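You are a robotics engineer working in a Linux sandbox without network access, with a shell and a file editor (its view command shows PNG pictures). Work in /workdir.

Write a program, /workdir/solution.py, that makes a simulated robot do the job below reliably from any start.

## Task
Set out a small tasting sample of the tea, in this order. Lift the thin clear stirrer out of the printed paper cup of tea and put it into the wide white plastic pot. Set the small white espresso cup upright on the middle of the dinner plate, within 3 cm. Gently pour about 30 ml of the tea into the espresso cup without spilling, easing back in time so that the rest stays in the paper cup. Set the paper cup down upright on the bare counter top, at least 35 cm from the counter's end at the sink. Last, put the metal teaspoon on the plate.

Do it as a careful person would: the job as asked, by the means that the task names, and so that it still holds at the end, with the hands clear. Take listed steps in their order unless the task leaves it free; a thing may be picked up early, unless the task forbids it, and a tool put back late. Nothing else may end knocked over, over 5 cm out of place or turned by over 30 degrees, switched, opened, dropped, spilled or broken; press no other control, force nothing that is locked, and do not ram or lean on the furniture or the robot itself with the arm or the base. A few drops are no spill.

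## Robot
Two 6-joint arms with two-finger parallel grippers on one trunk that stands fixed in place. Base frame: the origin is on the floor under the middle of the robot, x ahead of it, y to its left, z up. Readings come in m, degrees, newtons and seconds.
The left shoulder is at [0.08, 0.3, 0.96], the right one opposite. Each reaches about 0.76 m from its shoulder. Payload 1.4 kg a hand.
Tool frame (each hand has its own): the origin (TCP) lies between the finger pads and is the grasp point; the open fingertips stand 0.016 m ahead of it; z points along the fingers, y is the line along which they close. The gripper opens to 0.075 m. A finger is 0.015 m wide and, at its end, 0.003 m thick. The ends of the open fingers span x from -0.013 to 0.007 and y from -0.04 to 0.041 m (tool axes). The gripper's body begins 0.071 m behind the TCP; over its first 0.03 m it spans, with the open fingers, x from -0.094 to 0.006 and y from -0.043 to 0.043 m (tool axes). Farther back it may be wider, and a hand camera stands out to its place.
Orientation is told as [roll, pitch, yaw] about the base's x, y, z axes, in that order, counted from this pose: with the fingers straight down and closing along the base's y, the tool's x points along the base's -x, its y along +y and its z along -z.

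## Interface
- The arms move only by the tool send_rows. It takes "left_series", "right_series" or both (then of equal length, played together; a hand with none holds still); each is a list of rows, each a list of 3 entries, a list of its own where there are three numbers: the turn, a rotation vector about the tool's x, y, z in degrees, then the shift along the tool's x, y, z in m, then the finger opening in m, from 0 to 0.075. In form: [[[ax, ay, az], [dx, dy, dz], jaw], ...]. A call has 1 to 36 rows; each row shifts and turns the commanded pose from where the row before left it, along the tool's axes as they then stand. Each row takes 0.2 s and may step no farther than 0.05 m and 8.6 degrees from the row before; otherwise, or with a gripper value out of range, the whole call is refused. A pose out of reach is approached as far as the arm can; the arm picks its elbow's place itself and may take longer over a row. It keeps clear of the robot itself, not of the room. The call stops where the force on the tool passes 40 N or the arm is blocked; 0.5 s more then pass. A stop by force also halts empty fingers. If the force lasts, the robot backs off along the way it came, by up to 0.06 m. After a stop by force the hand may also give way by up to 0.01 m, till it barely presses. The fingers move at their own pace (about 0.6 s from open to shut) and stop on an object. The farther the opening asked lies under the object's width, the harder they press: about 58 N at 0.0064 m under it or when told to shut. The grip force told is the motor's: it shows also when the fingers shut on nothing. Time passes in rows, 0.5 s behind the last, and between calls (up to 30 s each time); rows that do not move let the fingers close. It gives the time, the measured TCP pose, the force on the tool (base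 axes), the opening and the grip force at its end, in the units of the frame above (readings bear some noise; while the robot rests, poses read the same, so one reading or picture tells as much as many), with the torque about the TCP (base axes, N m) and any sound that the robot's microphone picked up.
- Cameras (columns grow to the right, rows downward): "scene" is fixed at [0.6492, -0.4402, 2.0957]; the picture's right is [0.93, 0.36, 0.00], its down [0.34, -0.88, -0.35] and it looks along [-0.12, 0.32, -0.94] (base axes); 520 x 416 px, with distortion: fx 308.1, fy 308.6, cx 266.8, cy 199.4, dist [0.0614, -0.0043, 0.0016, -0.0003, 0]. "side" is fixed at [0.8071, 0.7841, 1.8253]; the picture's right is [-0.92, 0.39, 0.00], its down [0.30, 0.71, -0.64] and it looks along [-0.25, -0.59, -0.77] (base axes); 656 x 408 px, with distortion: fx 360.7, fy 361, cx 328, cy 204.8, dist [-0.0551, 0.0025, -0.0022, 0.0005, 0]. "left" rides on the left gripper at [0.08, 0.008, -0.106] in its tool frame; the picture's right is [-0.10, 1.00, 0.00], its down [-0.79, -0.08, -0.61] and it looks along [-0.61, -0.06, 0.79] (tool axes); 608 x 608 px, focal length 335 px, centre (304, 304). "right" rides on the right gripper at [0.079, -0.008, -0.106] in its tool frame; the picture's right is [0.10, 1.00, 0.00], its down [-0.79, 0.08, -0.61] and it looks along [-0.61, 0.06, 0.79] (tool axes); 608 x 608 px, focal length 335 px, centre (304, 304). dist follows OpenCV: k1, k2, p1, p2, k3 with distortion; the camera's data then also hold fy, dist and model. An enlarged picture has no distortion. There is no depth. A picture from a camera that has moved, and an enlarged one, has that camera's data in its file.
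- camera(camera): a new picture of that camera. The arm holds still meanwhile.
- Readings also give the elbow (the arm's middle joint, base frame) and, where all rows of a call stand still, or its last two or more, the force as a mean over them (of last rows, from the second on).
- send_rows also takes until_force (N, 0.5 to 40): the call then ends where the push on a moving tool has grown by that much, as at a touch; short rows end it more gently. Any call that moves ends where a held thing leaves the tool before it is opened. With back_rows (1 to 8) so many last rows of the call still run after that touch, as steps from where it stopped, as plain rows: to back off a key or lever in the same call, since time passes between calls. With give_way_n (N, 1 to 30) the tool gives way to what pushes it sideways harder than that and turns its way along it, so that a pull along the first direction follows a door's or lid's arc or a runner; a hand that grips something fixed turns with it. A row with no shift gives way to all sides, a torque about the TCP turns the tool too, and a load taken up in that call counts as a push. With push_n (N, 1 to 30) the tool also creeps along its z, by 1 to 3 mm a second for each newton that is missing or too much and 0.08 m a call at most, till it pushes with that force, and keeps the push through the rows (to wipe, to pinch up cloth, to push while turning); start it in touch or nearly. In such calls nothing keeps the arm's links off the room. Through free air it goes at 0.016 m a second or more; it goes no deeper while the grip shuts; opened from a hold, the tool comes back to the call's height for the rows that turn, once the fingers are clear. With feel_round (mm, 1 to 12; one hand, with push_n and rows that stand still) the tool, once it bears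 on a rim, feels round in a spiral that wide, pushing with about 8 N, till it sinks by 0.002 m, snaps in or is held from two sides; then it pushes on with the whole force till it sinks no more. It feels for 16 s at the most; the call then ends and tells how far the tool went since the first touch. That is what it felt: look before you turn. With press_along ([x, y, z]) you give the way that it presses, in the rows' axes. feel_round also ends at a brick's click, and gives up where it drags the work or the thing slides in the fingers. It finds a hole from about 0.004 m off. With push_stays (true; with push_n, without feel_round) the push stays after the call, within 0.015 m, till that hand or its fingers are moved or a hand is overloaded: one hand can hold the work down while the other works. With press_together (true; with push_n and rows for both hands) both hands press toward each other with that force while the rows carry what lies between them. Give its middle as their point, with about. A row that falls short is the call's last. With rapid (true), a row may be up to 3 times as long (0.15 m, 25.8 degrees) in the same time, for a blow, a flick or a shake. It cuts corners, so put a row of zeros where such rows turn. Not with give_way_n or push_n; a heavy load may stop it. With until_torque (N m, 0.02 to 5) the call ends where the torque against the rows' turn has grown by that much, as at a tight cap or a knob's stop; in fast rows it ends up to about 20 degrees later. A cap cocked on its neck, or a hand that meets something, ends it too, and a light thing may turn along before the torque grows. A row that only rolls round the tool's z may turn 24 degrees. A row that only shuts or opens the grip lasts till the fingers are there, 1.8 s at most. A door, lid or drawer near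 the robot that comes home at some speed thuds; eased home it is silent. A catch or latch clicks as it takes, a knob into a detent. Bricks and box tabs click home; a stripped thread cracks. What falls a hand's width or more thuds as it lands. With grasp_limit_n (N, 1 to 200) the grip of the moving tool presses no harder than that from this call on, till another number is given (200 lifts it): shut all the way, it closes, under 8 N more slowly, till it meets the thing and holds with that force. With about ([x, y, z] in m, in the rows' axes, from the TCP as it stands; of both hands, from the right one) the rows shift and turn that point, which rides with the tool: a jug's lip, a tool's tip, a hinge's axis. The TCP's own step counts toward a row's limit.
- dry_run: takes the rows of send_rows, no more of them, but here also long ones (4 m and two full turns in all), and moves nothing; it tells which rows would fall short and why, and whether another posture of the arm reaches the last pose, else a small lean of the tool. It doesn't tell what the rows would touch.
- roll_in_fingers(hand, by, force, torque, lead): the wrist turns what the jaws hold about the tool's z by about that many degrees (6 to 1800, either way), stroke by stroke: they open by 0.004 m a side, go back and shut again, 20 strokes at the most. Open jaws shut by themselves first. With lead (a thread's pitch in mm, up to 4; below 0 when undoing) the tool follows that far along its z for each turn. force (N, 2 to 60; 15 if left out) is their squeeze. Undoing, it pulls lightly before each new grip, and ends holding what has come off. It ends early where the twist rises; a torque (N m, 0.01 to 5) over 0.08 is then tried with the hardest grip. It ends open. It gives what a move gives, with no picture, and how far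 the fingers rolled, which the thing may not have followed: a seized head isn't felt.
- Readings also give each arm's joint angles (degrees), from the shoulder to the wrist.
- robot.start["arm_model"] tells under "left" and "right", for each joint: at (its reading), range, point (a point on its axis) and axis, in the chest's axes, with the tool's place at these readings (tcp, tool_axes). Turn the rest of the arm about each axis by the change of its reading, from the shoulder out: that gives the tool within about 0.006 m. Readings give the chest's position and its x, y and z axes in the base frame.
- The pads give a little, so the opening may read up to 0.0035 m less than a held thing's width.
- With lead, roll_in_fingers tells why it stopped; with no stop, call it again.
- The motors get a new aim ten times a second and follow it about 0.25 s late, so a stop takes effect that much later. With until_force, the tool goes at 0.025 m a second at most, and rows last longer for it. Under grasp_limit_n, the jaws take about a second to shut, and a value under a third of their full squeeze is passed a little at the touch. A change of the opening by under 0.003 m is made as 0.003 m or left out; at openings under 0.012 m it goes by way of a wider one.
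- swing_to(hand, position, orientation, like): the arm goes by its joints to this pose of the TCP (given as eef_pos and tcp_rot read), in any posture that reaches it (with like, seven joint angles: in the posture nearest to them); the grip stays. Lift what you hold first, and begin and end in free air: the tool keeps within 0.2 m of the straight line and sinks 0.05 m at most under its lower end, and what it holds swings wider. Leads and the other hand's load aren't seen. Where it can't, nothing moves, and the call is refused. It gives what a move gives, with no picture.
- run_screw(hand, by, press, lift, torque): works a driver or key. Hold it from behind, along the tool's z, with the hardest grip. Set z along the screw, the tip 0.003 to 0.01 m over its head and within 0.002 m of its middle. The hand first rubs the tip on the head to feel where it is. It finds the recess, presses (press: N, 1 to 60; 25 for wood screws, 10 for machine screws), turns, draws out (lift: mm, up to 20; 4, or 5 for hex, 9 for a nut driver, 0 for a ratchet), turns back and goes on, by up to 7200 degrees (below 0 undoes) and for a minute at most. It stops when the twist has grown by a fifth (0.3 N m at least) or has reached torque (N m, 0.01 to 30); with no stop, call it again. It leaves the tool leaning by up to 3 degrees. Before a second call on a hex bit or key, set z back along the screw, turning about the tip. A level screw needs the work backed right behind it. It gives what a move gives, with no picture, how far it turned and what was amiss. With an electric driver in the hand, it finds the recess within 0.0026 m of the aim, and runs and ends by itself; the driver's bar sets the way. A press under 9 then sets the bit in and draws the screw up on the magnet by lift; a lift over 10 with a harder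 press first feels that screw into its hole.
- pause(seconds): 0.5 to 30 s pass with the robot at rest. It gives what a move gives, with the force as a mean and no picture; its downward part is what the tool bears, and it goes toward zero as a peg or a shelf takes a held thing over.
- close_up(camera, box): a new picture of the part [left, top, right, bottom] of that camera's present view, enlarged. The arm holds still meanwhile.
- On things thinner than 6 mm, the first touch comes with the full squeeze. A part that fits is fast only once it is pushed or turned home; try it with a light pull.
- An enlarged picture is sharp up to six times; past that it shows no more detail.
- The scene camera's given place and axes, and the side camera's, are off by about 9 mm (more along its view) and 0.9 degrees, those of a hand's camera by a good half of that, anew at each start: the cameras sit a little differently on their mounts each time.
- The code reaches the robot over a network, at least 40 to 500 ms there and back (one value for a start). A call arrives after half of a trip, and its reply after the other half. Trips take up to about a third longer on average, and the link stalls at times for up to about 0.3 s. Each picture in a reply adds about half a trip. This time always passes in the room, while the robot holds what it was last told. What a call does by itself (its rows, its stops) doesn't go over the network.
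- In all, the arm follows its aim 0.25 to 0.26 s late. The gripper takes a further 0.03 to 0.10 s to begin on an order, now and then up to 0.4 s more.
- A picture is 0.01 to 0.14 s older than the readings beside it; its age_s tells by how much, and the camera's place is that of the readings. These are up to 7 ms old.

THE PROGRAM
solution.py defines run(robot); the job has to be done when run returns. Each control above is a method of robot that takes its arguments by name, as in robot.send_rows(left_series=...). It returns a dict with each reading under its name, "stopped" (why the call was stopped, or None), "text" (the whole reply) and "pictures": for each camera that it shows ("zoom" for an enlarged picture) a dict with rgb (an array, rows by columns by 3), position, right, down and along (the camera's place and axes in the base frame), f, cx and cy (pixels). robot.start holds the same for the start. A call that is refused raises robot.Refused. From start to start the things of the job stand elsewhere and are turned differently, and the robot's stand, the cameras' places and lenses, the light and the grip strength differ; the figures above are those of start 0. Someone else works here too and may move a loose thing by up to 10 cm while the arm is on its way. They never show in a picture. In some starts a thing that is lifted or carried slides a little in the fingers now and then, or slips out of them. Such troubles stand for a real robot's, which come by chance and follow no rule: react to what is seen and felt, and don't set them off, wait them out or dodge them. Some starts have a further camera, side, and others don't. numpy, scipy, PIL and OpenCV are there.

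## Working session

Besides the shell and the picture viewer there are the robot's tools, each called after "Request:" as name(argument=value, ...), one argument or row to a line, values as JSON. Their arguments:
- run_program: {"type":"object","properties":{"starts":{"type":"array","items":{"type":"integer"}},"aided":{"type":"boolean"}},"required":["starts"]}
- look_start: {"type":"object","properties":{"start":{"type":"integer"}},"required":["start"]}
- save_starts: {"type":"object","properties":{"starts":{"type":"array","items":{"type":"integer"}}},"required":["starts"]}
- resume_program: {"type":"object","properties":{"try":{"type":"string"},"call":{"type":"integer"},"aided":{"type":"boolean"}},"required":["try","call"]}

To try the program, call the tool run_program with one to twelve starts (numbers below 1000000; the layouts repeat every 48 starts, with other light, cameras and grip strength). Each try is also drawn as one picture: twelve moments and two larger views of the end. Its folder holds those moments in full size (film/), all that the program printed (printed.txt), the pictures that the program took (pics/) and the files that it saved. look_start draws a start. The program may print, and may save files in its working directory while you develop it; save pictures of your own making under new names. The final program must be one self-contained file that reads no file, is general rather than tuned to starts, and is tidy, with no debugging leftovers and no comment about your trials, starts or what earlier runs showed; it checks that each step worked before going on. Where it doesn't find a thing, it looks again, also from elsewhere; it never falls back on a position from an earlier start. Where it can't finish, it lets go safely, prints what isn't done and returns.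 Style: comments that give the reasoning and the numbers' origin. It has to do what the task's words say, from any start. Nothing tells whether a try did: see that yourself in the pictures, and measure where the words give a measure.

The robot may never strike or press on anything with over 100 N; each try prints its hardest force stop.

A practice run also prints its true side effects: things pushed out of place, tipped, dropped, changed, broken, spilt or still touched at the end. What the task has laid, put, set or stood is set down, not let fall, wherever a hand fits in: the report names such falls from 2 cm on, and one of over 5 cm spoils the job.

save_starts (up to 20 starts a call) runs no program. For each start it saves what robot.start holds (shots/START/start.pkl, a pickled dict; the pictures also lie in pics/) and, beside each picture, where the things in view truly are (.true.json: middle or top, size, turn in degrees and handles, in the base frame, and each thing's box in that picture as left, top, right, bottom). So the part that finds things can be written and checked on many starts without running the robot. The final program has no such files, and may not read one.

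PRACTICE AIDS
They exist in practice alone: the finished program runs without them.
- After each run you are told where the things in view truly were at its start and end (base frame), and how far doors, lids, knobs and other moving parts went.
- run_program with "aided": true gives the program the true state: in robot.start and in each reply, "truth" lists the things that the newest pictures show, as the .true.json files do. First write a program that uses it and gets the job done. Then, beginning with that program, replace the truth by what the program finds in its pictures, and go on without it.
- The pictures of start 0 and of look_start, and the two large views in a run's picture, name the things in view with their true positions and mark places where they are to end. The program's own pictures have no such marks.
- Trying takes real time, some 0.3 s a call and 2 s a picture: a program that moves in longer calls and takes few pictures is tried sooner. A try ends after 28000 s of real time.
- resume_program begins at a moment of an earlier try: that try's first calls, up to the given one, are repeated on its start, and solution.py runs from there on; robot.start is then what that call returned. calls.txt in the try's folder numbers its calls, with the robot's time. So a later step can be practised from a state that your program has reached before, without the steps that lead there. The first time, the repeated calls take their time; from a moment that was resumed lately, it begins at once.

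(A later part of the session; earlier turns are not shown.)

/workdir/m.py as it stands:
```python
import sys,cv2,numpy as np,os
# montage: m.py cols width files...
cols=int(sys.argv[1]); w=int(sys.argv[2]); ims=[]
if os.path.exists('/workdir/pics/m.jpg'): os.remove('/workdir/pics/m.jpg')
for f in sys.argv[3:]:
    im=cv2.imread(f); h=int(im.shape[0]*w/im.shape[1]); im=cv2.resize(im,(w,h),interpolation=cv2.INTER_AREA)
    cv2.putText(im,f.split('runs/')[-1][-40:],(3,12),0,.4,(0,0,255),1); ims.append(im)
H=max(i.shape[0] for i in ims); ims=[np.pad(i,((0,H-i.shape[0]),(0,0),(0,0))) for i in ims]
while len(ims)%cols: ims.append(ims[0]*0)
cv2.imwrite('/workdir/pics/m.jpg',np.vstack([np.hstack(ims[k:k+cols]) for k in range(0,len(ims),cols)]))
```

```bash
cd /workdir && ls && cat build.py && cat mk7.py && cat pl.py && wc -l src/*
```

```text
build.py
bundle.py
c1.txt
ctx.py
dry.py
dryA.txt
dryB.txt
ed.py
em.py
em2.py
ex.py
f5.py
fake.py
fl.py
fl2.py
fmt.py
lg.py
lipos.py
m.py
mk5.py
mk7.py
mkstate.py
old_vision.py
pics
pl.py
rec.pkl
replay.py
rp
runs
shots
solution.py
spoons.pkl
src
src_bak_021
src_bak_022
src_bak_026
src_v11
start0
t.py
t2.py
tools.py
ts.py
vessels.pkl
import glob,sys
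final=len(sys.argv)>1 and sys.argv[1]=='final'
s=''.join(open(f).read() for f in sorted(glob.glob('src/[a-g]_*.py')))
if final: s=''.join(l for l in s.splitlines(True) if '# DEBUG' not in l)
else: s+=open('src/z_debug.py').read()
open('solution.py','w').write(s); print(len(s.splitlines()),'lines')
import sys,os,glob,base64,zlib,re
os.system('python build.py >/dev/null')
s=open('solution.py').read()
kw=dict(STAGES=2); kw.update(eval('dict(%s)'%sys.argv[1]))
s+='\nSTATES=%r\n'%[base64.b64encode(zlib.compress(open(f,'rb').read())).decode() for f in glob.glob('rp/0*.pkl')]+''.join('%s=%r\n'%kv for kv in kw.items())+open('src/p7.py').read()
open('solution.py','w').write(s); print(len(s))
"""plate after the pour, seen from above, turned so that the pour goes to the right"""
import sys,re,glob,cv2,numpy as np
from ex import *
ims=[]
for pat in sys.argv[1:]:
  for f in sorted(glob.glob(f'runs/{pat}/trace.txt')):
    run=f.split('/')[1]; txt=open(f).read()
    pours=[(int(m[1]),np.array(m[2].split(),float)) for m in re.finditer(r'(\d+) pour \[(.*)\]',txt)]
    if not pours: continue
    ev=[e for e in events(run,['espresso cup']) if e[1]>pours[0][0] and e[3]>.5]
    pl=[e for e in events(run,['dinner plate']) if e[1]>pours[0][0] and e[3]>.5]
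    for e in (ev[:1]+ev[-1:] if '-a' in sys.argv else ev[-1:]):
        v=min(pl,key=lambda p:abs(p[1]-e[1]))[5]; tw=pours[0][1][3]
        a,b=np.meshgrid(np.linspace(-.13,.13,400),np.linspace(.13,-.13,400))
        P=e[4][:3,3]+a[...,None]*S.heading(tw)+b[...,None]*S.heading(tw+90)
        im=cv2.remap(v.rgb[:,:,::-1].copy(),v.project(P).astype(np.float32),None,cv2.INTER_CUBIC)
        cv2.putText(im,f'{run} {e[1]}',(3,14),0,.5,(0,0,255)); ims.append(im)
n=min(4,len(ims))
while len(ims)%n: ims.append(0*ims[0])
cv2.imwrite('pics/m.jpg',np.vstack([np.hstack(ims[k:k+n]) for k in range(0,len(ims),n)]))
   308 src/a_vision.py
   290 src/b_things.py
   397 src/c_arm.py
   215 src/d_survey.py
   300 src/e_plan.py
   460 src/f_job.py
    42 src/p2.py
    96 src/p3.py
    48 src/p4.py
    32 src/p5.py
    36 src/p6.py
    25 src/p7.py
    60 src/probe_base.py
     1 src/truthtab.py
    13 src/y_drop.py
     9 src/y_stop.py
    74 src/z_debug.py
  2406 total
```

```bash
cd /workdir && cat src/f_job.py | sed -n 1,420p
```

```text
# ---------------------------------------------------------------------------- the job
SAMPLE = 30.0     # millilitres
HIGH, LOW = 0.02, 0.011   # of the paper cup's wall over the espresso cup's rim: on the way, and while it pours
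RISE = 0.04       # things travel this high: over the plate's 24 mm border, and no higher

ERR, SHORT, SPIN, PAUSE, BACK = -0.6, 0.45, 5, 3.0, 10
Stage = namedtuple("Stage", "way reading grip")   # of the pour, at its deepest tilt


class Job(Cell):
    """The steps. Each has a test on the map; the first step whose test fails is the next to be
    done, and the map is renewed after every attempt. So a slip or a moved thing just leads to
    another attempt from the state that is then seen."""

    def __init__(self, robot):
        super().__init__(robot)
        self.tea = None          # millilitres in all,
        self.sample = 0.0        # and of them in the espresso cup
        self.unread = False      # whether tea may have flowed since that was read
        self.last_stage = None   # of the pour, while the paper cup stays in the same hand
        self.steps = [
            ("put the stirrer into the pot", lambda: self.stirrer.vessel is self.pot, self.move_stirrer),
            ("set the espresso cup on the plate", self.espresso_is_set, self.move_espresso),
            ("pour the sample", lambda: self.sample > SAMPLE - 4, self.pour),
            ("set the paper cup down", self.cup_is_away, self.move_cup),
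            ("put the teaspoon on the plate", lambda: self.on_plate(self.spoon, 0.09), self.move_spoon)]

    def on_plate(self, thing, within):
        return (thing.seen and self.plate.seen and not self.holder(thing)
                and np.linalg.norm((thing.place - self.plate.place)[:2]) < within)

    def off_centre(self, poses):
        """How far the espresso cup is from the plate's middle: by its axis, or by its middle with the handle."""
        middles = carry(poses, np.array([[0, 0, 0], [0.01, 0, 0]]))
        return np.linalg.norm((middles - self.plate.place)[..., :2], axis=-1).max(-1)

    def espresso_is_set(self):
        return self.on_plate(self.espresso, 0.03) and self.off_centre(self.espresso.pose) < 0.028

    def cup_is_away(self):
        return (self.cup.seen and not self.holder(self.cup) and not self.on_plate(self.cup, 0.14)
                and self.cup.place[1] - self.cup.radius > self.end + 0.35)

    def undone(self):
        return [(name, action) for name, done, action in self.steps if not done()]

    def work(self):
        self.insist("survey the counter", self.first_survey)
        attempts = Counter()
        while self.undone():
            name, action = self.undone()[0]
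            attempts[name] += 1
            if attempts[name] > 8:   # a step may need three, and troubles come on top
                raise Trouble(f"eight attempts to {name} have failed")
            self.attempt(name, action)
            self.insist("look over the counter", self.survey)

    def attempt(self, name, action):
        """Whether the action went through; if not, it says why and makes the hands safe."""
        self.stage = name  # DEBUG
        try:
            action()
            return True
        except (Trouble, self.robot.Refused) as trouble:
            print(f"While trying to {name}: {trouble}.")
        with suppress(Trouble):
            self.recover()
        return False

    def insist(self, name, action):
        if not any(self.attempt(name, action) for _ in range(3)):
            raise Trouble(f"three attempts to {name} have failed")

    # -- keeping the map

    def stand_clear(self):
        for arm in self.arms:
            if arm.load is None:
                self.rest(arm)

    def first_survey(self):
        self.stand_clear()
        self.locate([self.plate])
        self.need(self.plate)
        self.front, self.end = counter_edges(self.overhead.chart(), self.plate)
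        self.survey()
        for thing in self.landmarks():   # plans at full stretch need to know the arm
            self.calibrate(self.nearest_arm(thing))

    def survey(self):
        """Clears the scene camera's view and looks at everything; with a load in hand, only at where it is to go."""
        loaded = next((arm for arm in self.arms if arm.load is not None), None)
        self.stand_clear()
        if loaded is not None:
            goals = [self.pot] if loaded.load is self.stirrer else [self.plate, self.espresso]
            goals = [goal for goal in goals if goal is not loaded.load]
            self.step_aside(loaded, goals[0])
            self.locate(goals, thorough=False)
            if not all(goal.seen for goal in goals):
                self.park_load()
                return self.survey()
        else:
            self.locate([self.plate, self.pot, self.cup, self.espresso, self.spoon])
            chart = self.overhead.chart()
            room = bare_room(chart, self.front, self.end)
            self.bare = np.dstack([chart.ground[..., :2], room])[::8, ::8].reshape(-1, 3)
            self.find_stirrer()
        if self.unread and self.espresso.seen:
            self.sample, self.unread = self.contents(self.espresso), False
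        self.note("map", None, None, None, None, None, None)  # DEBUG

    def contents(self, vessel):
        """Millilitres of tea in a standing vessel. A view from aslant tells the level best; the
        scene camera's from above also shows a little tea on the floor."""
        for seen in filter(None, (self.look_into(vessel), vessel)):
            level = tea_level(seen.view, seen)
            self.note("level", None, seen.view, level and placed(circle(seen.inside(level), level, 60), rigid(place=seen.place)), seen, (level or 0, level and vessel.holds(level) or 0, seen is vessel), None)  # DEBUG
            if level and seen is not vessel: self.note("overhead level", None, None, None, None, vessel.holds(tea_level(vessel.view, vessel) or 0.003), None)  # DEBUG
            if level:
                return vessel.holds(level)
        return 0.0

    def find_stirrer(self):
        """In the paper cup or the pot, else on the counter, else in those two as a hand sees them from aslant."""
        vessels = [vessel for vessel in (self.cup, self.pot) if vessel.seen]
        self.stirrer = (self.stirrer_in({vessel: vessel for vessel in vessels}) or self.stirrer_on_counter()
                        or self.stirrer_in({vessel: self.look_into(vessel) for vessel in vessels}) or Stirrer())

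    def stirrer_in(self, looks):
        """Over 15 mm of it have to show, twice what a seam or a glint can mimic.
        Once it has been seen in the pot, it stays there."""
        best, found = 15.0, None
        for vessel, seen in looks.items():
            pose, match = leaning_stirrer(seen.view, seen) if seen else (None, 0)
            if seen: self.note("stirrer", None, seen.view, (carry(pose, Stirrer.hull), None), vessel, match, pose)  # DEBUG
            if match > best or seen and self.stirrer.vessel is vessel is self.pot:
                best, found = match, Stirrer(shifted(pose, vessel.place - seen.place), vessel)
        return found

    def stirrer_on_counter(self):
        """Of its 115 mm the vessels may hide half, while a row of crumbs can mimic a third.
        The counter's edges gleam like it and are left out."""
        chart = self.overhead.fine_chart((self.front, self.end), (self.front + 0.5, self.end + 0.55))
        chart = chart.without(*[carry(t.pose, t.hull) for t in self.standing() if t is not self.stirrer])
        pose, match = lying_stirrer(chart, self.front + 0.01, self.end + 0.01)
        self.note("stirrer", None, chart, (carry(pose, FallenStirrer.hull), None), self.stirrer, match, pose)  # DEBUG
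        return FallenStirrer(pose) if match > 45 else None

    @staticmethod
    def need(*things):
        for thing in things:
            if not thing.seen:
                raise Trouble(f"the {thing.name} is nowhere to be seen")

    def aim(self, arm, *things):
        """Looks through the hand: at the grip, at the thing that the hand is to meet, and at what stands next to it."""
        for last_look in (False, True):
            view = arm.picture()
            if isinstance(arm.load, Vessel):
                arm.check_grip(view)
            fits, shares = arm.sight(view, things[0]) if things else (True, {})
            moved = [t for t in things if t in shares and (shares[t] < 0.2 or t is things[0] and not fits)]
            if not moved:
                return
            if last_look:
                raise Trouble(f"the {moved[0].name} is no longer where it was")
            self.misreading.widen()
            self.call("pause", seconds=0.6)   # a stretched arm may still have been swaying

    # -- taking and setting down

    def take(self, thing, arm, grasp, grip, rise):
        """Looks from above, from close by and from the grasp itself, for the thing may be moved meanwhile."""
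        if arm is None:
            raise Trouble(f"neither arm can reach the {thing.name} and take it on")
        landmark = thing.vessel or thing
        self.calibrate(arm)
        arm.jaw, ready = thing.opening, backed(grasp, *thing.approach)
        self.travel(arm, self.vantage(arm, ready, 0.04, 0.03 if thing.vessel else 0.06))
        self.aim(arm, landmark)
        arm.slide(ready)
        arm.exit = thing.approach
        if isinstance(thing, Flat):   # from so close, reflections may drown most edges; the first look then has to do
            if arm.sight(arm.picture(), thing).shares.get(thing, 1) < 0.12:
                raise Trouble(f"the {thing.name} is no longer where it was")
            arm.settle(ready, 0.004, 2)
            arm.touch_down(grasp)
        else:
            self.aim(arm, landmark)
            arm.settle(ready, 0.005, 1)
            arm.slide(grasp, 0.06)
            self.aim(arm, landmark)
            arm.settle(grasp, 0.0025, 2)
        arm.set_jaw(thing.shut, grasp_limit_n=thing.squeeze)
        # The thing stays as it stood, but for being centred between the pads.
        arm.load, arm.grip = thing, np.linalg.inv(arm.pose) @ grasp @ grip
        arm.grip[1, 3] = grip[1, 3]
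        if not arm.holding():
            raise Trouble(f"the fingers have missed the {thing.name}")
        arm.slide(shifted(arm.pose, rise * UP), 0.06)
        arm.exit = None
        if isinstance(thing, Vessel):
            taken = arm.grip
            self.aim(arm)
            if shift_between(np.linalg.inv(taken), np.linalg.inv(arm.grip)) > 0.012:   # nearly a pad's width
                self.put(arm, (grasp @ grip)[None], np.zeros(1), rise)
                raise Trouble(f"the {thing.name} has slid too far in the fingers and is set back")

    def put(self, arm, poses, costs, rise, *landmarks):
        """Sets the load down at the best of the poses, feeling for the surface, and lets go."""
        thing = arm.load

        def best_tool():
            grips, awry = thing.landings(arm.grip)
            cost = self.placing(thing, poses, costs, rise)(arm, grips) + awry
            if not np.isfinite(cost).any():
                raise Trouble(f"the {thing.name} cannot be set down as it is held")
            pose, grip = np.unravel_index(cost.argmin(), cost.shape)
            return poses[pose] @ np.linalg.inv(grips[grip])

        if landmarks:
            self.travel(arm, self.vantage(arm, best_tool(), 0.12 if thing is self.stirrer else 0.07, rise + 0.01))
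            self.aim(arm, *landmarks)
        self.travel(arm, backed(best_tool(), thing.glide, rise))
        if thing is not self.stirrer:   # from over the pot, the camera looks past it
            self.aim(arm, *landmarks)
        tool = best_tool()
        arm.settle(backed(tool, thing.glide, rise), 0.005, 2)
        if thing is self.stirrer:   # too light to be felt
            arm.slide(tool, 0.06)
            arm.settle(tool, 0.003, 2)
        else:
            arm.touch_down(tool)
        held = arm.pose @ arm.grip
        thing.pose = held if thing is self.stirrer else rigid(about(2, bearing(held[:3, 0])), held[:3, 3])
        arm.exit = thing.approach
        self.release(arm)

    def release(self, arm):
        if arm.load is not None:
            opening, arm.load, arm.grip = arm.load.parting, None, None
            arm.set_jaw(opening)
        if arm.exit:
            way, arm.exit = arm.exit, None
            arm.slide(backed(arm.pose, *way), 0.06)

    def recover(self):
        """After trouble, a hand that still feels its load rights and lifts it; an empty one opens and backs out."""
        for arm in self.arms:
            if arm.load is None or not arm.holding():
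                self.release(arm)
            else:
                arm.exit, held = None, arm.pose @ arm.grip
                if isinstance(arm.load, Vessel):
                    held = rigid(Rotation.align_vectors(UP, held[:3, 2])[0].as_matrix() @ held[:3, :3], held[:3, 3])
                arm.slide(shifted(held, 0.03 * UP) @ np.linalg.inv(arm.grip), 0.05)

    def park_load(self, keep=None):
        """Sets down on bare counter whatever a hand holds, other than `keep`."""
        for arm in [arm for arm in self.arms if arm.load not in (None, keep)]:
            if arm.load is self.stirrer:
                self.put(arm, *self.stirrer_poses(), self.pot.height + 0.012)
            elif arm.load is self.cup:
                self.put(arm, *self.cup_poses(arm), RISE)
            else:
                spots, crowded = self.bare_spots(0.06)
                k, angle = combinations(np.arange(0, len(spots), 3), np.arange(0, 360, 20))
                self.put(arm, rigid(about(2, angle), spots[k.astype(int)]), crowded[k.astype(int)], RISE)

    def move(self, thing, poses, costs, *landmarks):
        """Takes a thing from the counter to one of the poses. Where no one grasp suits both ends,
        it is set down halfway, to be taken anew in the next attempt."""
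        self.need(thing, *landmarks)
        self.park_load(keep=thing)
        weigh, arm = self.placing(thing, poses, costs, RISE), self.holder(thing)
        if arm is None:
            cost, *plan = self.best_grasp(thing, weigh, RISE)
            if cost > 2.5:
                halfway = self.stopovers(thing, weigh, RISE)
                if len(halfway[0]):
                    detour, *first_leg = self.best_grasp(thing, self.placing(thing, *halfway, RISE), RISE)
                    if detour < cost + 0.5:
                        plan, (poses, costs), landmarks = first_leg, halfway, ()
            self.note("plan", plan[0], None, None, thing, cost, plan[1])  # DEBUG
            self.take(thing, *plan, RISE)
        elif not np.isfinite(weigh(arm, thing.landings(arm.grip)[0])).any():
            self.park_load()
            return
        self.put(self.holder(thing), poses, costs, RISE, *landmarks)

    # -- the five steps

    def stirrer_poses(self):
        """Its foot 4 mm over the pot's floor and off to one side, slanting, so that it has little way to the rim."""
        lean, slant, spin = combinations(np.arange(0, 360, 15), [25, 35, 45], np.arange(-120, 121, 15))
        foot = self.pot.place + (self.pot.floor + 0.004) * UP - 0.018 * heading(lean)
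        poses = rigid(about(2, lean) @ about(1, slant) @ about(2, spin), foot) @ self.stirrer.from_feet[:, None]
        return np.concatenate(poses), np.tile((45 - slant) / 80, len(poses))

    def move_stirrer(self):
        self.need(self.pot, self.stirrer)
        self.park_load(keep=self.stirrer)
        poses, over_pot = self.stirrer_poses(), self.pot.height + 0.012
        if not self.holder(self.stirrer):
            rise = self.cup.height + 0.012 if self.stirrer.vessel else RISE
            cost, *plan = self.best_grasp(self.stirrer, self.placing(self.stirrer, *poses, over_pot), rise)
            self.note("plan", plan[0], None, None, self.stirrer, cost, plan[1])  # DEBUG
            self.take(self.stirrer, *plan, rise)
        self.put(self.holder(self.stirrer), *poses, over_pot, self.pot)

    def move_espresso(self):
        """To the plate's middle. Beyond 675 mm from the shoulder the pouring arm has little play
        left, so on such a plate it stands 15 mm short, at need 20."""
        to_arm = (self.nearest_arm(self.plate).root - self.plate.place) * [1, 1, 0]
        angle, short = combinations(np.arange(0, 360, 6), [0, 0.005, 0.01, 0.015, 0.02])
        poses = rigid(about(2, angle), self.plate.place + self.plate.floor * UP + short[:, None] * unit(to_arm))
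        off = self.off_centre(poses)
        costs = 40 * np.abs(short - np.clip(np.linalg.norm(to_arm) - 0.675, 0, 0.015)) + 100 * np.maximum(off - 0.02, 0)
        self.move(self.espresso, poses[off < 0.0255], costs[off < 0.0255], self.plate)

    def pouring(self, tilt, toward, lip, clearance):
        """The paper cup's pose when tilted that way, over the point of its rim that lies `lip` degrees from its x.

        A brisk stream flies 12 mm ahead, but a thin one clings to the wall and leaves it slanting
        backward. So from 45 degrees on the lip is 12 mm past the espresso cup's axis, and just so
        high that the wall clears the near rim. Upright, the cup waits beside it at travelling height.
        """
        cup, tilt = self.cup, np.asarray(tilt, float)
        taper = np.degrees(np.arctan2(*(cup.profile[1] - cup.profile[0])))
        drop = (self.espresso.radius + 0.012) / np.tan(np.radians(np.maximum(tilt, 45) + taper))
        low, waiting = self.espresso.height + clearance + drop, np.clip(1 - tilt / 45, 0, 1)
        height, past = low + waiting * (RISE + cup.height - self.plate.floor - low), 0.012 - 0.066 * waiting
        axes = about(2, toward) @ about(1, tilt) @ about(2, -lip)
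        spout = self.espresso.place + height[..., None] * UP + past[..., None] * heading(toward)
        return rigid(axes, spout - (axes @ (cup.radius * heading(lip) + cup.height * UP)[..., None])[..., 0])

    def pour(self):
        """One stage of the pour: tilts to an angle, waits till the flow has died down and eases back.

        A degree is worth 4 ml, and the tilt may be told up to 2 degrees wrong. So the first stage aims
        short, the survey reads what it gave, and the next goes on from the same angle of the hand.
        """
        cup = self.cup
        self.need(self.plate, self.espresso, cup)
        self.park_load(keep=cup)
        if not self.holder(cup):
            # Unseen, take it for well filled: then the stages can only fall short.
            self.tea, self.last_stage = (self.contents(cup) or cup.holds(0.7 * cup.height)) + self.sample, None

        def tilt_for(sample):
            return cup.tilt_that_leaves(max(self.tea - sample, 5))

        onset, final = tilt_for(self.sample), tilt_for(SAMPLE)
        # The stream misses the lower finger by 20 mm at 65 degrees from straight ahead; nearer
        # the front needs steeper fingers, which reach less far.
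        toward, lip = combinations(np.arange(0, 360, 7.5), np.outer([1, -1], [55, 60, 65, 70, 75, 80]).ravel())
        poses = self.pouring(np.array([0, onset / 2, onset - 9, final + 2]), toward[:, None], lip[:, None],
                             np.array([HIGH, HIGH, HIGH, LOW]))

        def weigh(arm, grips):
            tools = poses[:, None] @ np.linalg.inv(grips)[:, None]
            return self.strain(arm, tools, cup.shut, cup, grips[:, None], cup) + ((np.abs(lip[:, None]) - 55) / 28) ** 2

        if not self.holder(cup):
            cost, *plan = self.best_grasp(cup, weigh, RISE)
            self.note("plan", plan[0], None, None, cup, cost, plan[1])  # DEBUG
            self.take(cup, *plan, RISE)
        arm = self.holder(cup)
        cost = weigh(arm, arm.grip[None])[:, 0]
        if not np.isfinite(cost).any():
            self.park_load()
            raise Trouble("the paper cup cannot be tilted as it is held")
        if self.last_stage and not np.isfinite(cost[self.last_stage.way]):
            self.last_stage = None
        way = self.last_stage.way if self.last_stage else cost.argmin()

        def tools(tilts, clearance):
            return self.pouring(tilts, toward[way], lip[way], clearance) @ np.linalg.inv(arm.grip)

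        def tip(to, clearance, spin):
            tilts = np.linspace(tilt_of(arm.pose @ arm.grip), to, 6)[1:]
            arm.go(np.concatenate([arm.pose[None], tools(tilts, clearance)]), 0.08, spin, keep_lag=clearance == LOW)

        self.note("pour", arm, None, None, cup, (self.tea, onset, final, toward[way], lip[way], cost.min(), arm.solve(tools([0, onset / 2, onset - 7, final + 2], LOW))[1].min(), 1000 * np.linalg.norm((self.plate.place - arm.root)[:2]), 1000 * np.linalg.norm((self.espresso.place - self.plate.place)[:2])), None)  # DEBUG
        self.travel(arm, tools(0, HIGH))
        self.aim(arm, self.plate, self.espresso)
        try:
            tip(onset - 9, HIGH, 14)
            self.aim(arm, self.plate, self.espresso)
            tip(onset - 5, LOW, 8)
            # The squeezed rim forms a spout, over which the tea runs a little early.
            error, wanted = ERR, SAMPLE - SHORT * (SAMPLE - self.sample)
            if self.last_stage:
                # The last stage's deepest tilt is where the tea truly begins to run again.
                _, reading, grip = self.last_stage
                has_slid = turn_between(grip, arm.grip) > 3   # less is the measurement's scatter
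                error = tilt_of(arm.from_readings(reading) @ (grip if has_slid else arm.grip)) - onset
                wanted = SAMPLE if self.sample > 3 else wanted   # with no flow yet, the error may be larger still
            self.unread = True
            tip(tilt_for(wanted) + error, LOW, SPIN)
            self.last_stage = Stage(way, arm.reading(), arm.grip)
            self.note("tilt", arm, None, None, cup, (wanted, error, tilt_for(wanted) + error, tilt_of(arm.pose @ arm.grip)), None)  # DEBUG
            if PAUSE: self.call("pause", seconds=PAUSE)
        finally:
            if arm.holding():
                tip(min(tilt_of(arm.pose @ arm.grip), onset - 10), HIGH - 0.005, BACK)
                tip(0, HIGH, 18)

    def cup_poses(self, arm):
        """On bare counter with its whole rim 40 cm from the end, out of the way of the spoon's trip."""
        spots, crowded = self.bare_spots(0.045)
        far = spots[:, 1] - self.cup.radius > self.end + 0.39
        spots, costs = spots[far], crowded[far] + np.linalg.norm(spots[far] - arm.pose[:3, 3], axis=1)
        lane = self.plate.place - np.arange(0.1, 0.35, 0.05)[:, None] * heading(arm.azimuth_of(self.plate.place))
        lane = np.vstack([lane] + [self.spoon.place] * self.spoon.seen)
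        costs += 8 * np.maximum(0.16 - np.linalg.norm(spots[:, None] - lane, axis=-1).min(1), 0)
        k, aside = combinations(np.arange(len(spots)), [-25, 0, 25])
        k = k.astype(int)
```

```bash
cd /workdir && sed -n 420,470p src/f_job.py; cat src/p7.py; ls runs/03[1-3]*/ ; python build.py; python pl.py '03[1-3]*'
```

```text
        k = k.astype(int)
        return rigid(about(2, arm.azimuth_of(spots[k]) + aside), spots[k]), costs[k]

    def move_cup(self):
        self.need(self.cup)
        self.park_load(keep=self.cup)
        if not self.holder(self.cup):
            def weigh(arm, grips):
                return self.placing(self.cup, *self.cup_poses(arm), RISE)(arm, grips)

            self.take(self.cup, *self.best_grasp(self.cup, weigh, RISE)[1:], RISE)
        self.park_load()

    def move_spoon(self):
        """Beside the espresso cup, wholly inside the plate's edge, with its ends on the slope of the border."""
        angle, beside, along = combinations(np.arange(0, 360, 7.5), [-0.07, -0.062, -0.055, 0.055, 0.062, 0.07],
                                            [-0.028, -0.014, 0, 0.014, 0.028])
        poses = rigid(about(2, angle), self.plate.place) @ rigid(place=np.c_[along, beside, 0 * angle])
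        hulls = carry(poses, self.spoon.hull)
        poses = shifted(poses, (self.plate.surface(hulls) - hulls[..., 2]).max(1)[:, None] * UP)
        out = np.linalg.norm((hulls - self.plate.place)[..., :2], axis=-1).max(1)
        posts = np.array(self.espresso.posts())
        gap = (np.linalg.norm(hulls[:, :, None, :2] - posts[:, :2], axis=-1) - posts[:, 2]).min((1, 2))
        fits = (gap > 0.008) & (out < self.plate.radius - 0.005)
        costs = np.exp(-gap / 0.008) + 15 * (out - 0.09)
        self.move(self.spoon, poses[fits], costs[fits], self.plate, self.espresso)


def run(robot):
    job = Job(robot)
    try:
        job.work()
    except Exception as trouble:   # whatever it was, nothing is to be left in a hand
        print(f"Giving up: {trouble}.")
        print(traceback.format_exc())  # DEBUG
        for wind_up in (job.recover, job.park_load, job.stand_clear):
            job.attempt("let go safely", wind_up)
    for name, _ in job.undone():
        print(f"Not done: {name}.")
    if not job.undone():
        print(f"All done; the sample reads {job.sample:.0f} ml.")

import base64, zlib, io
def puddle(job):
    v = job.plate.view
    a, b = np.meshgrid(*[np.arange(-.105, .105, .001)] * 2)
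    P = job.plate.place + np.dstack([a, b, 0 * a]); P[..., 2] = job.plate.surface(P)
    v = v.without(carry(job.espresso.pose, np.vstack([job.espresso.hull, job.espresso.handle[0]])), rim=6)
    px = v.project(P); lab = sample(v.lab, px); ok = (sample(v.clear, px) > .99) & (np.hypot(a, b) < .103)
    d = lab - np.dstack([cv2.medianBlur(np.clip(lab[..., k] * 2 + 20 * (k > 0), 0, 255).astype(np.uint8), 71) / 2 - 10 * (k > 0) for k in range(3)])
    return (ok & (d[..., 2] > 4.5) & (d[..., 0] < -2)).sum() / 100
def _run(robot):
    init = Cell.__init__
    for blob in STATES:
        job = Unp(io.BytesIO(zlib.decompress(base64.b64decode(blob)))).load()
        if abs(job.readings['time_s'] - robot.start['time_s']) < .3 and np.allclose(job.readings['right_eef_pos'], robot.start['right_eef_pos'], atol=.002): break
    else: raise SystemExit('no state')
    job.robot = robot; d = dict(job.__dict__); Cell.__init__ = lambda *a: None; Job.__init__(job, robot); Cell.__init__ = init; d.pop('steps'); job.__dict__.update(d)
    arm = job.holder(job.cup); held = arm.pose @ arm.grip
    toward = bearing(held[:3, 2]); lip = bearing(held[:3, :3].T @ -UP)
    tilts = np.linspace(tilt_of(held), 0, 6)[1:]
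    arm.go(np.concatenate([arm.pose[None], job.pouring(tilts, toward, lip, HIGH) @ np.linalg.inv(arm.grip)]), .08, 25)
    for k in range(STAGES):
        job.pour(); job.survey()
        print([l for l in LINES if ' tilt [' in l][-1], 'sample %.1f puddle %.1f cm2' % (job.sample, puddle(job)))
        if job.sample > 26: break
runs/031_start40/:
calls.txt
dbg_002_grip_paper.jpg
dbg_002_sight_dinner.jpg
dbg_004_grip_paper.jpg
dbg_004_sight_dinner.jpg
dbg_010_examine_dinner.jpg
dbg_011_examine_espresso.jpg
dbg_013_sight_dinner.jpg
dbg_014_examine_espresso.jpg
dbg_015_level_espresso.jpg
dbg_017_grip_paper.jpg
dbg_017_sight_dinner.jpg
dbg_019_grip_paper.jpg
dbg_019_sight_dinner.jpg
dbg_026_examine_dinner.jpg
dbg_027_examine_espresso.jpg
dbg_029_sight_dinner.jpg
dbg_030_examine_espresso.jpg
dbg_031_level_espresso.jpg
film
film.png
leads.pkl
log.pkl
pics
printed.txt
solution.py
state_016.pkl
state_032.pkl
trace.txt

runs/032_start42/:
calls.txt
dbg_002_grip_paper.jpg
dbg_002_sight_dinner.jpg
dbg_004_grip_paper.jpg
dbg_004_sight_dinner.jpg
dbg_010_examine_dinner.jpg
dbg_011_examine_espresso.jpg
dbg_013_sight_dinner.jpg
dbg_014_examine_espresso.jpg
dbg_015_level_espresso.jpg
dbg_017_grip_paper.jpg
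dbg_017_sight_dinner.jpg
dbg_019_grip_paper.jpg
dbg_019_sight_dinner.jpg
dbg_025_examine_dinner.jpg
dbg_026_examine_espresso.jpg
dbg_028_sight_dinner.jpg
dbg_029_examine_espresso.jpg
dbg_030_level_espresso.jpg
film
film.png
leads.pkl
log.pkl
pics
printed.txt
solution.py
state_016.pkl
state_031.pkl
trace.txt

runs/033_start35/:
calls.txt
dbg_002_grip_paper.jpg
dbg_002_sight_dinner.jpg
dbg_004_grip_paper.jpg
dbg_004_sight_dinner.jpg
dbg_010_examine_dinner.jpg
dbg_011_examine_espresso.jpg
dbg_013_sight_dinner.jpg
dbg_014_examine_espresso.jpg
dbg_015_level_espresso.jpg
dbg_017_grip_paper.jpg
dbg_017_sight_dinner.jpg
dbg_019_grip_paper.jpg
dbg_019_sight_dinner.jpg
dbg_025_examine_dinner.jpg
dbg_026_examine_espresso.jpg
dbg_028_sight_dinner.jpg
dbg_029_examine_espresso.jpg
dbg_030_level_espresso.jpg
film
film.png
leads.pkl
log.pkl
pics
printed.txt
solution.py
state_016.pkl
state_031.pkl
trace.txt
2044 linesTraceback (most recent call last):
  File "/workdir/pl.py", line 10, in <module>
    ev=[e for e in events(run,['espresso cup']) if e[1]>pours[0][0] and e[3]>.5]
                   ~~~~~~^^^^^^^^^^^^^^^^^^^^^^
  File "/workdir/ex.py", line 15, in events
    k=[k for k in range(n) if L[k][0]=='close_up'][-1]
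      ~~~~~~~~~~~~~~~~~~~~~~~~~~~~~~~~~~~~~~~~~~~~^^^^
IndexError: list index out of range
```

```bash
cd /workdir && ls runs/031_start40/pics runs/032_start42/pics runs/033_start35/pics; for r in runs/03[1-3]*; do cat $r/printed.txt; done
```

```text
runs/031_start40/pics:
148_right.json
148_right.png
150_right.json
150_right.png
158_zoom.json
158_zoom.png
159_zoom.json
159_zoom.png
161_left.json
161_left.png
162_zoom.json
162_zoom.png
166_right.json
166_right.png
169_right.json
169_right.png
177_zoom.json
177_zoom.png
178_zoom.json
178_zoom.png
180_left.json
180_left.png
181_zoom.json
181_zoom.png

runs/032_start42/pics:
153_right.json
153_right.png
156_right.json
156_right.png
163_zoom.json
163_zoom.png
164_zoom.json
164_zoom.png
166_left.json
166_left.png
167_zoom.json
167_zoom.png
171_right.json
171_right.png
173_right.json
173_right.png
180_zoom.json
180_zoom.png
181_zoom.json
181_zoom.png
184_left.json
184_left.png
185_zoom.json
185_zoom.png

runs/033_start35/pics:
125_right.json
125_right.png
128_right.json
128_right.png
135_zoom.json
135_zoom.png
136_zoom.json
136_zoom.png
139_left.json
139_left.png
140_zoom.json
140_zoom.png
144_right.json
144_right.png
146_right.json
146_right.png
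153_zoom.json
153_zoom.png
154_zoom.json
154_zoom.png
157_left.json
157_left.png
158_zoom.json
158_zoom.png
  6 tilt [16.5   0.6  62.46 62.11] sample 14.0 puddle 0.0 cm2
  21 tilt [30.   -1.06 64.54 64.39] sample 24.5 puddle 0.0 cm2
  6 tilt [16.5   0.6  62.46 62.2 ] sample 14.9 puddle 0.0 cm2
  21 tilt [30.    0.02 65.62 65.62] sample 30.0 puddle 0.0 cm2
  6 tilt [16.5   0.6  62.46 62.51] sample 24.1 puddle 0.0 cm2
  21 tilt [30.   -1.37 64.24 64.19] sample 31.8 puddle 0.0 cm2
```

```bash
cd /workdir && python m.py 3 480 runs/031_start40/pics/177_zoom.png runs/032_start42/pics/180_zoom.png runs/033_start35/pics/153_zoom.png runs/031_start40/pics/180_left.png runs/032_start42/pics/184_left.png runs/033_start35/pics/157_left.png
```

```text
(no output)
```

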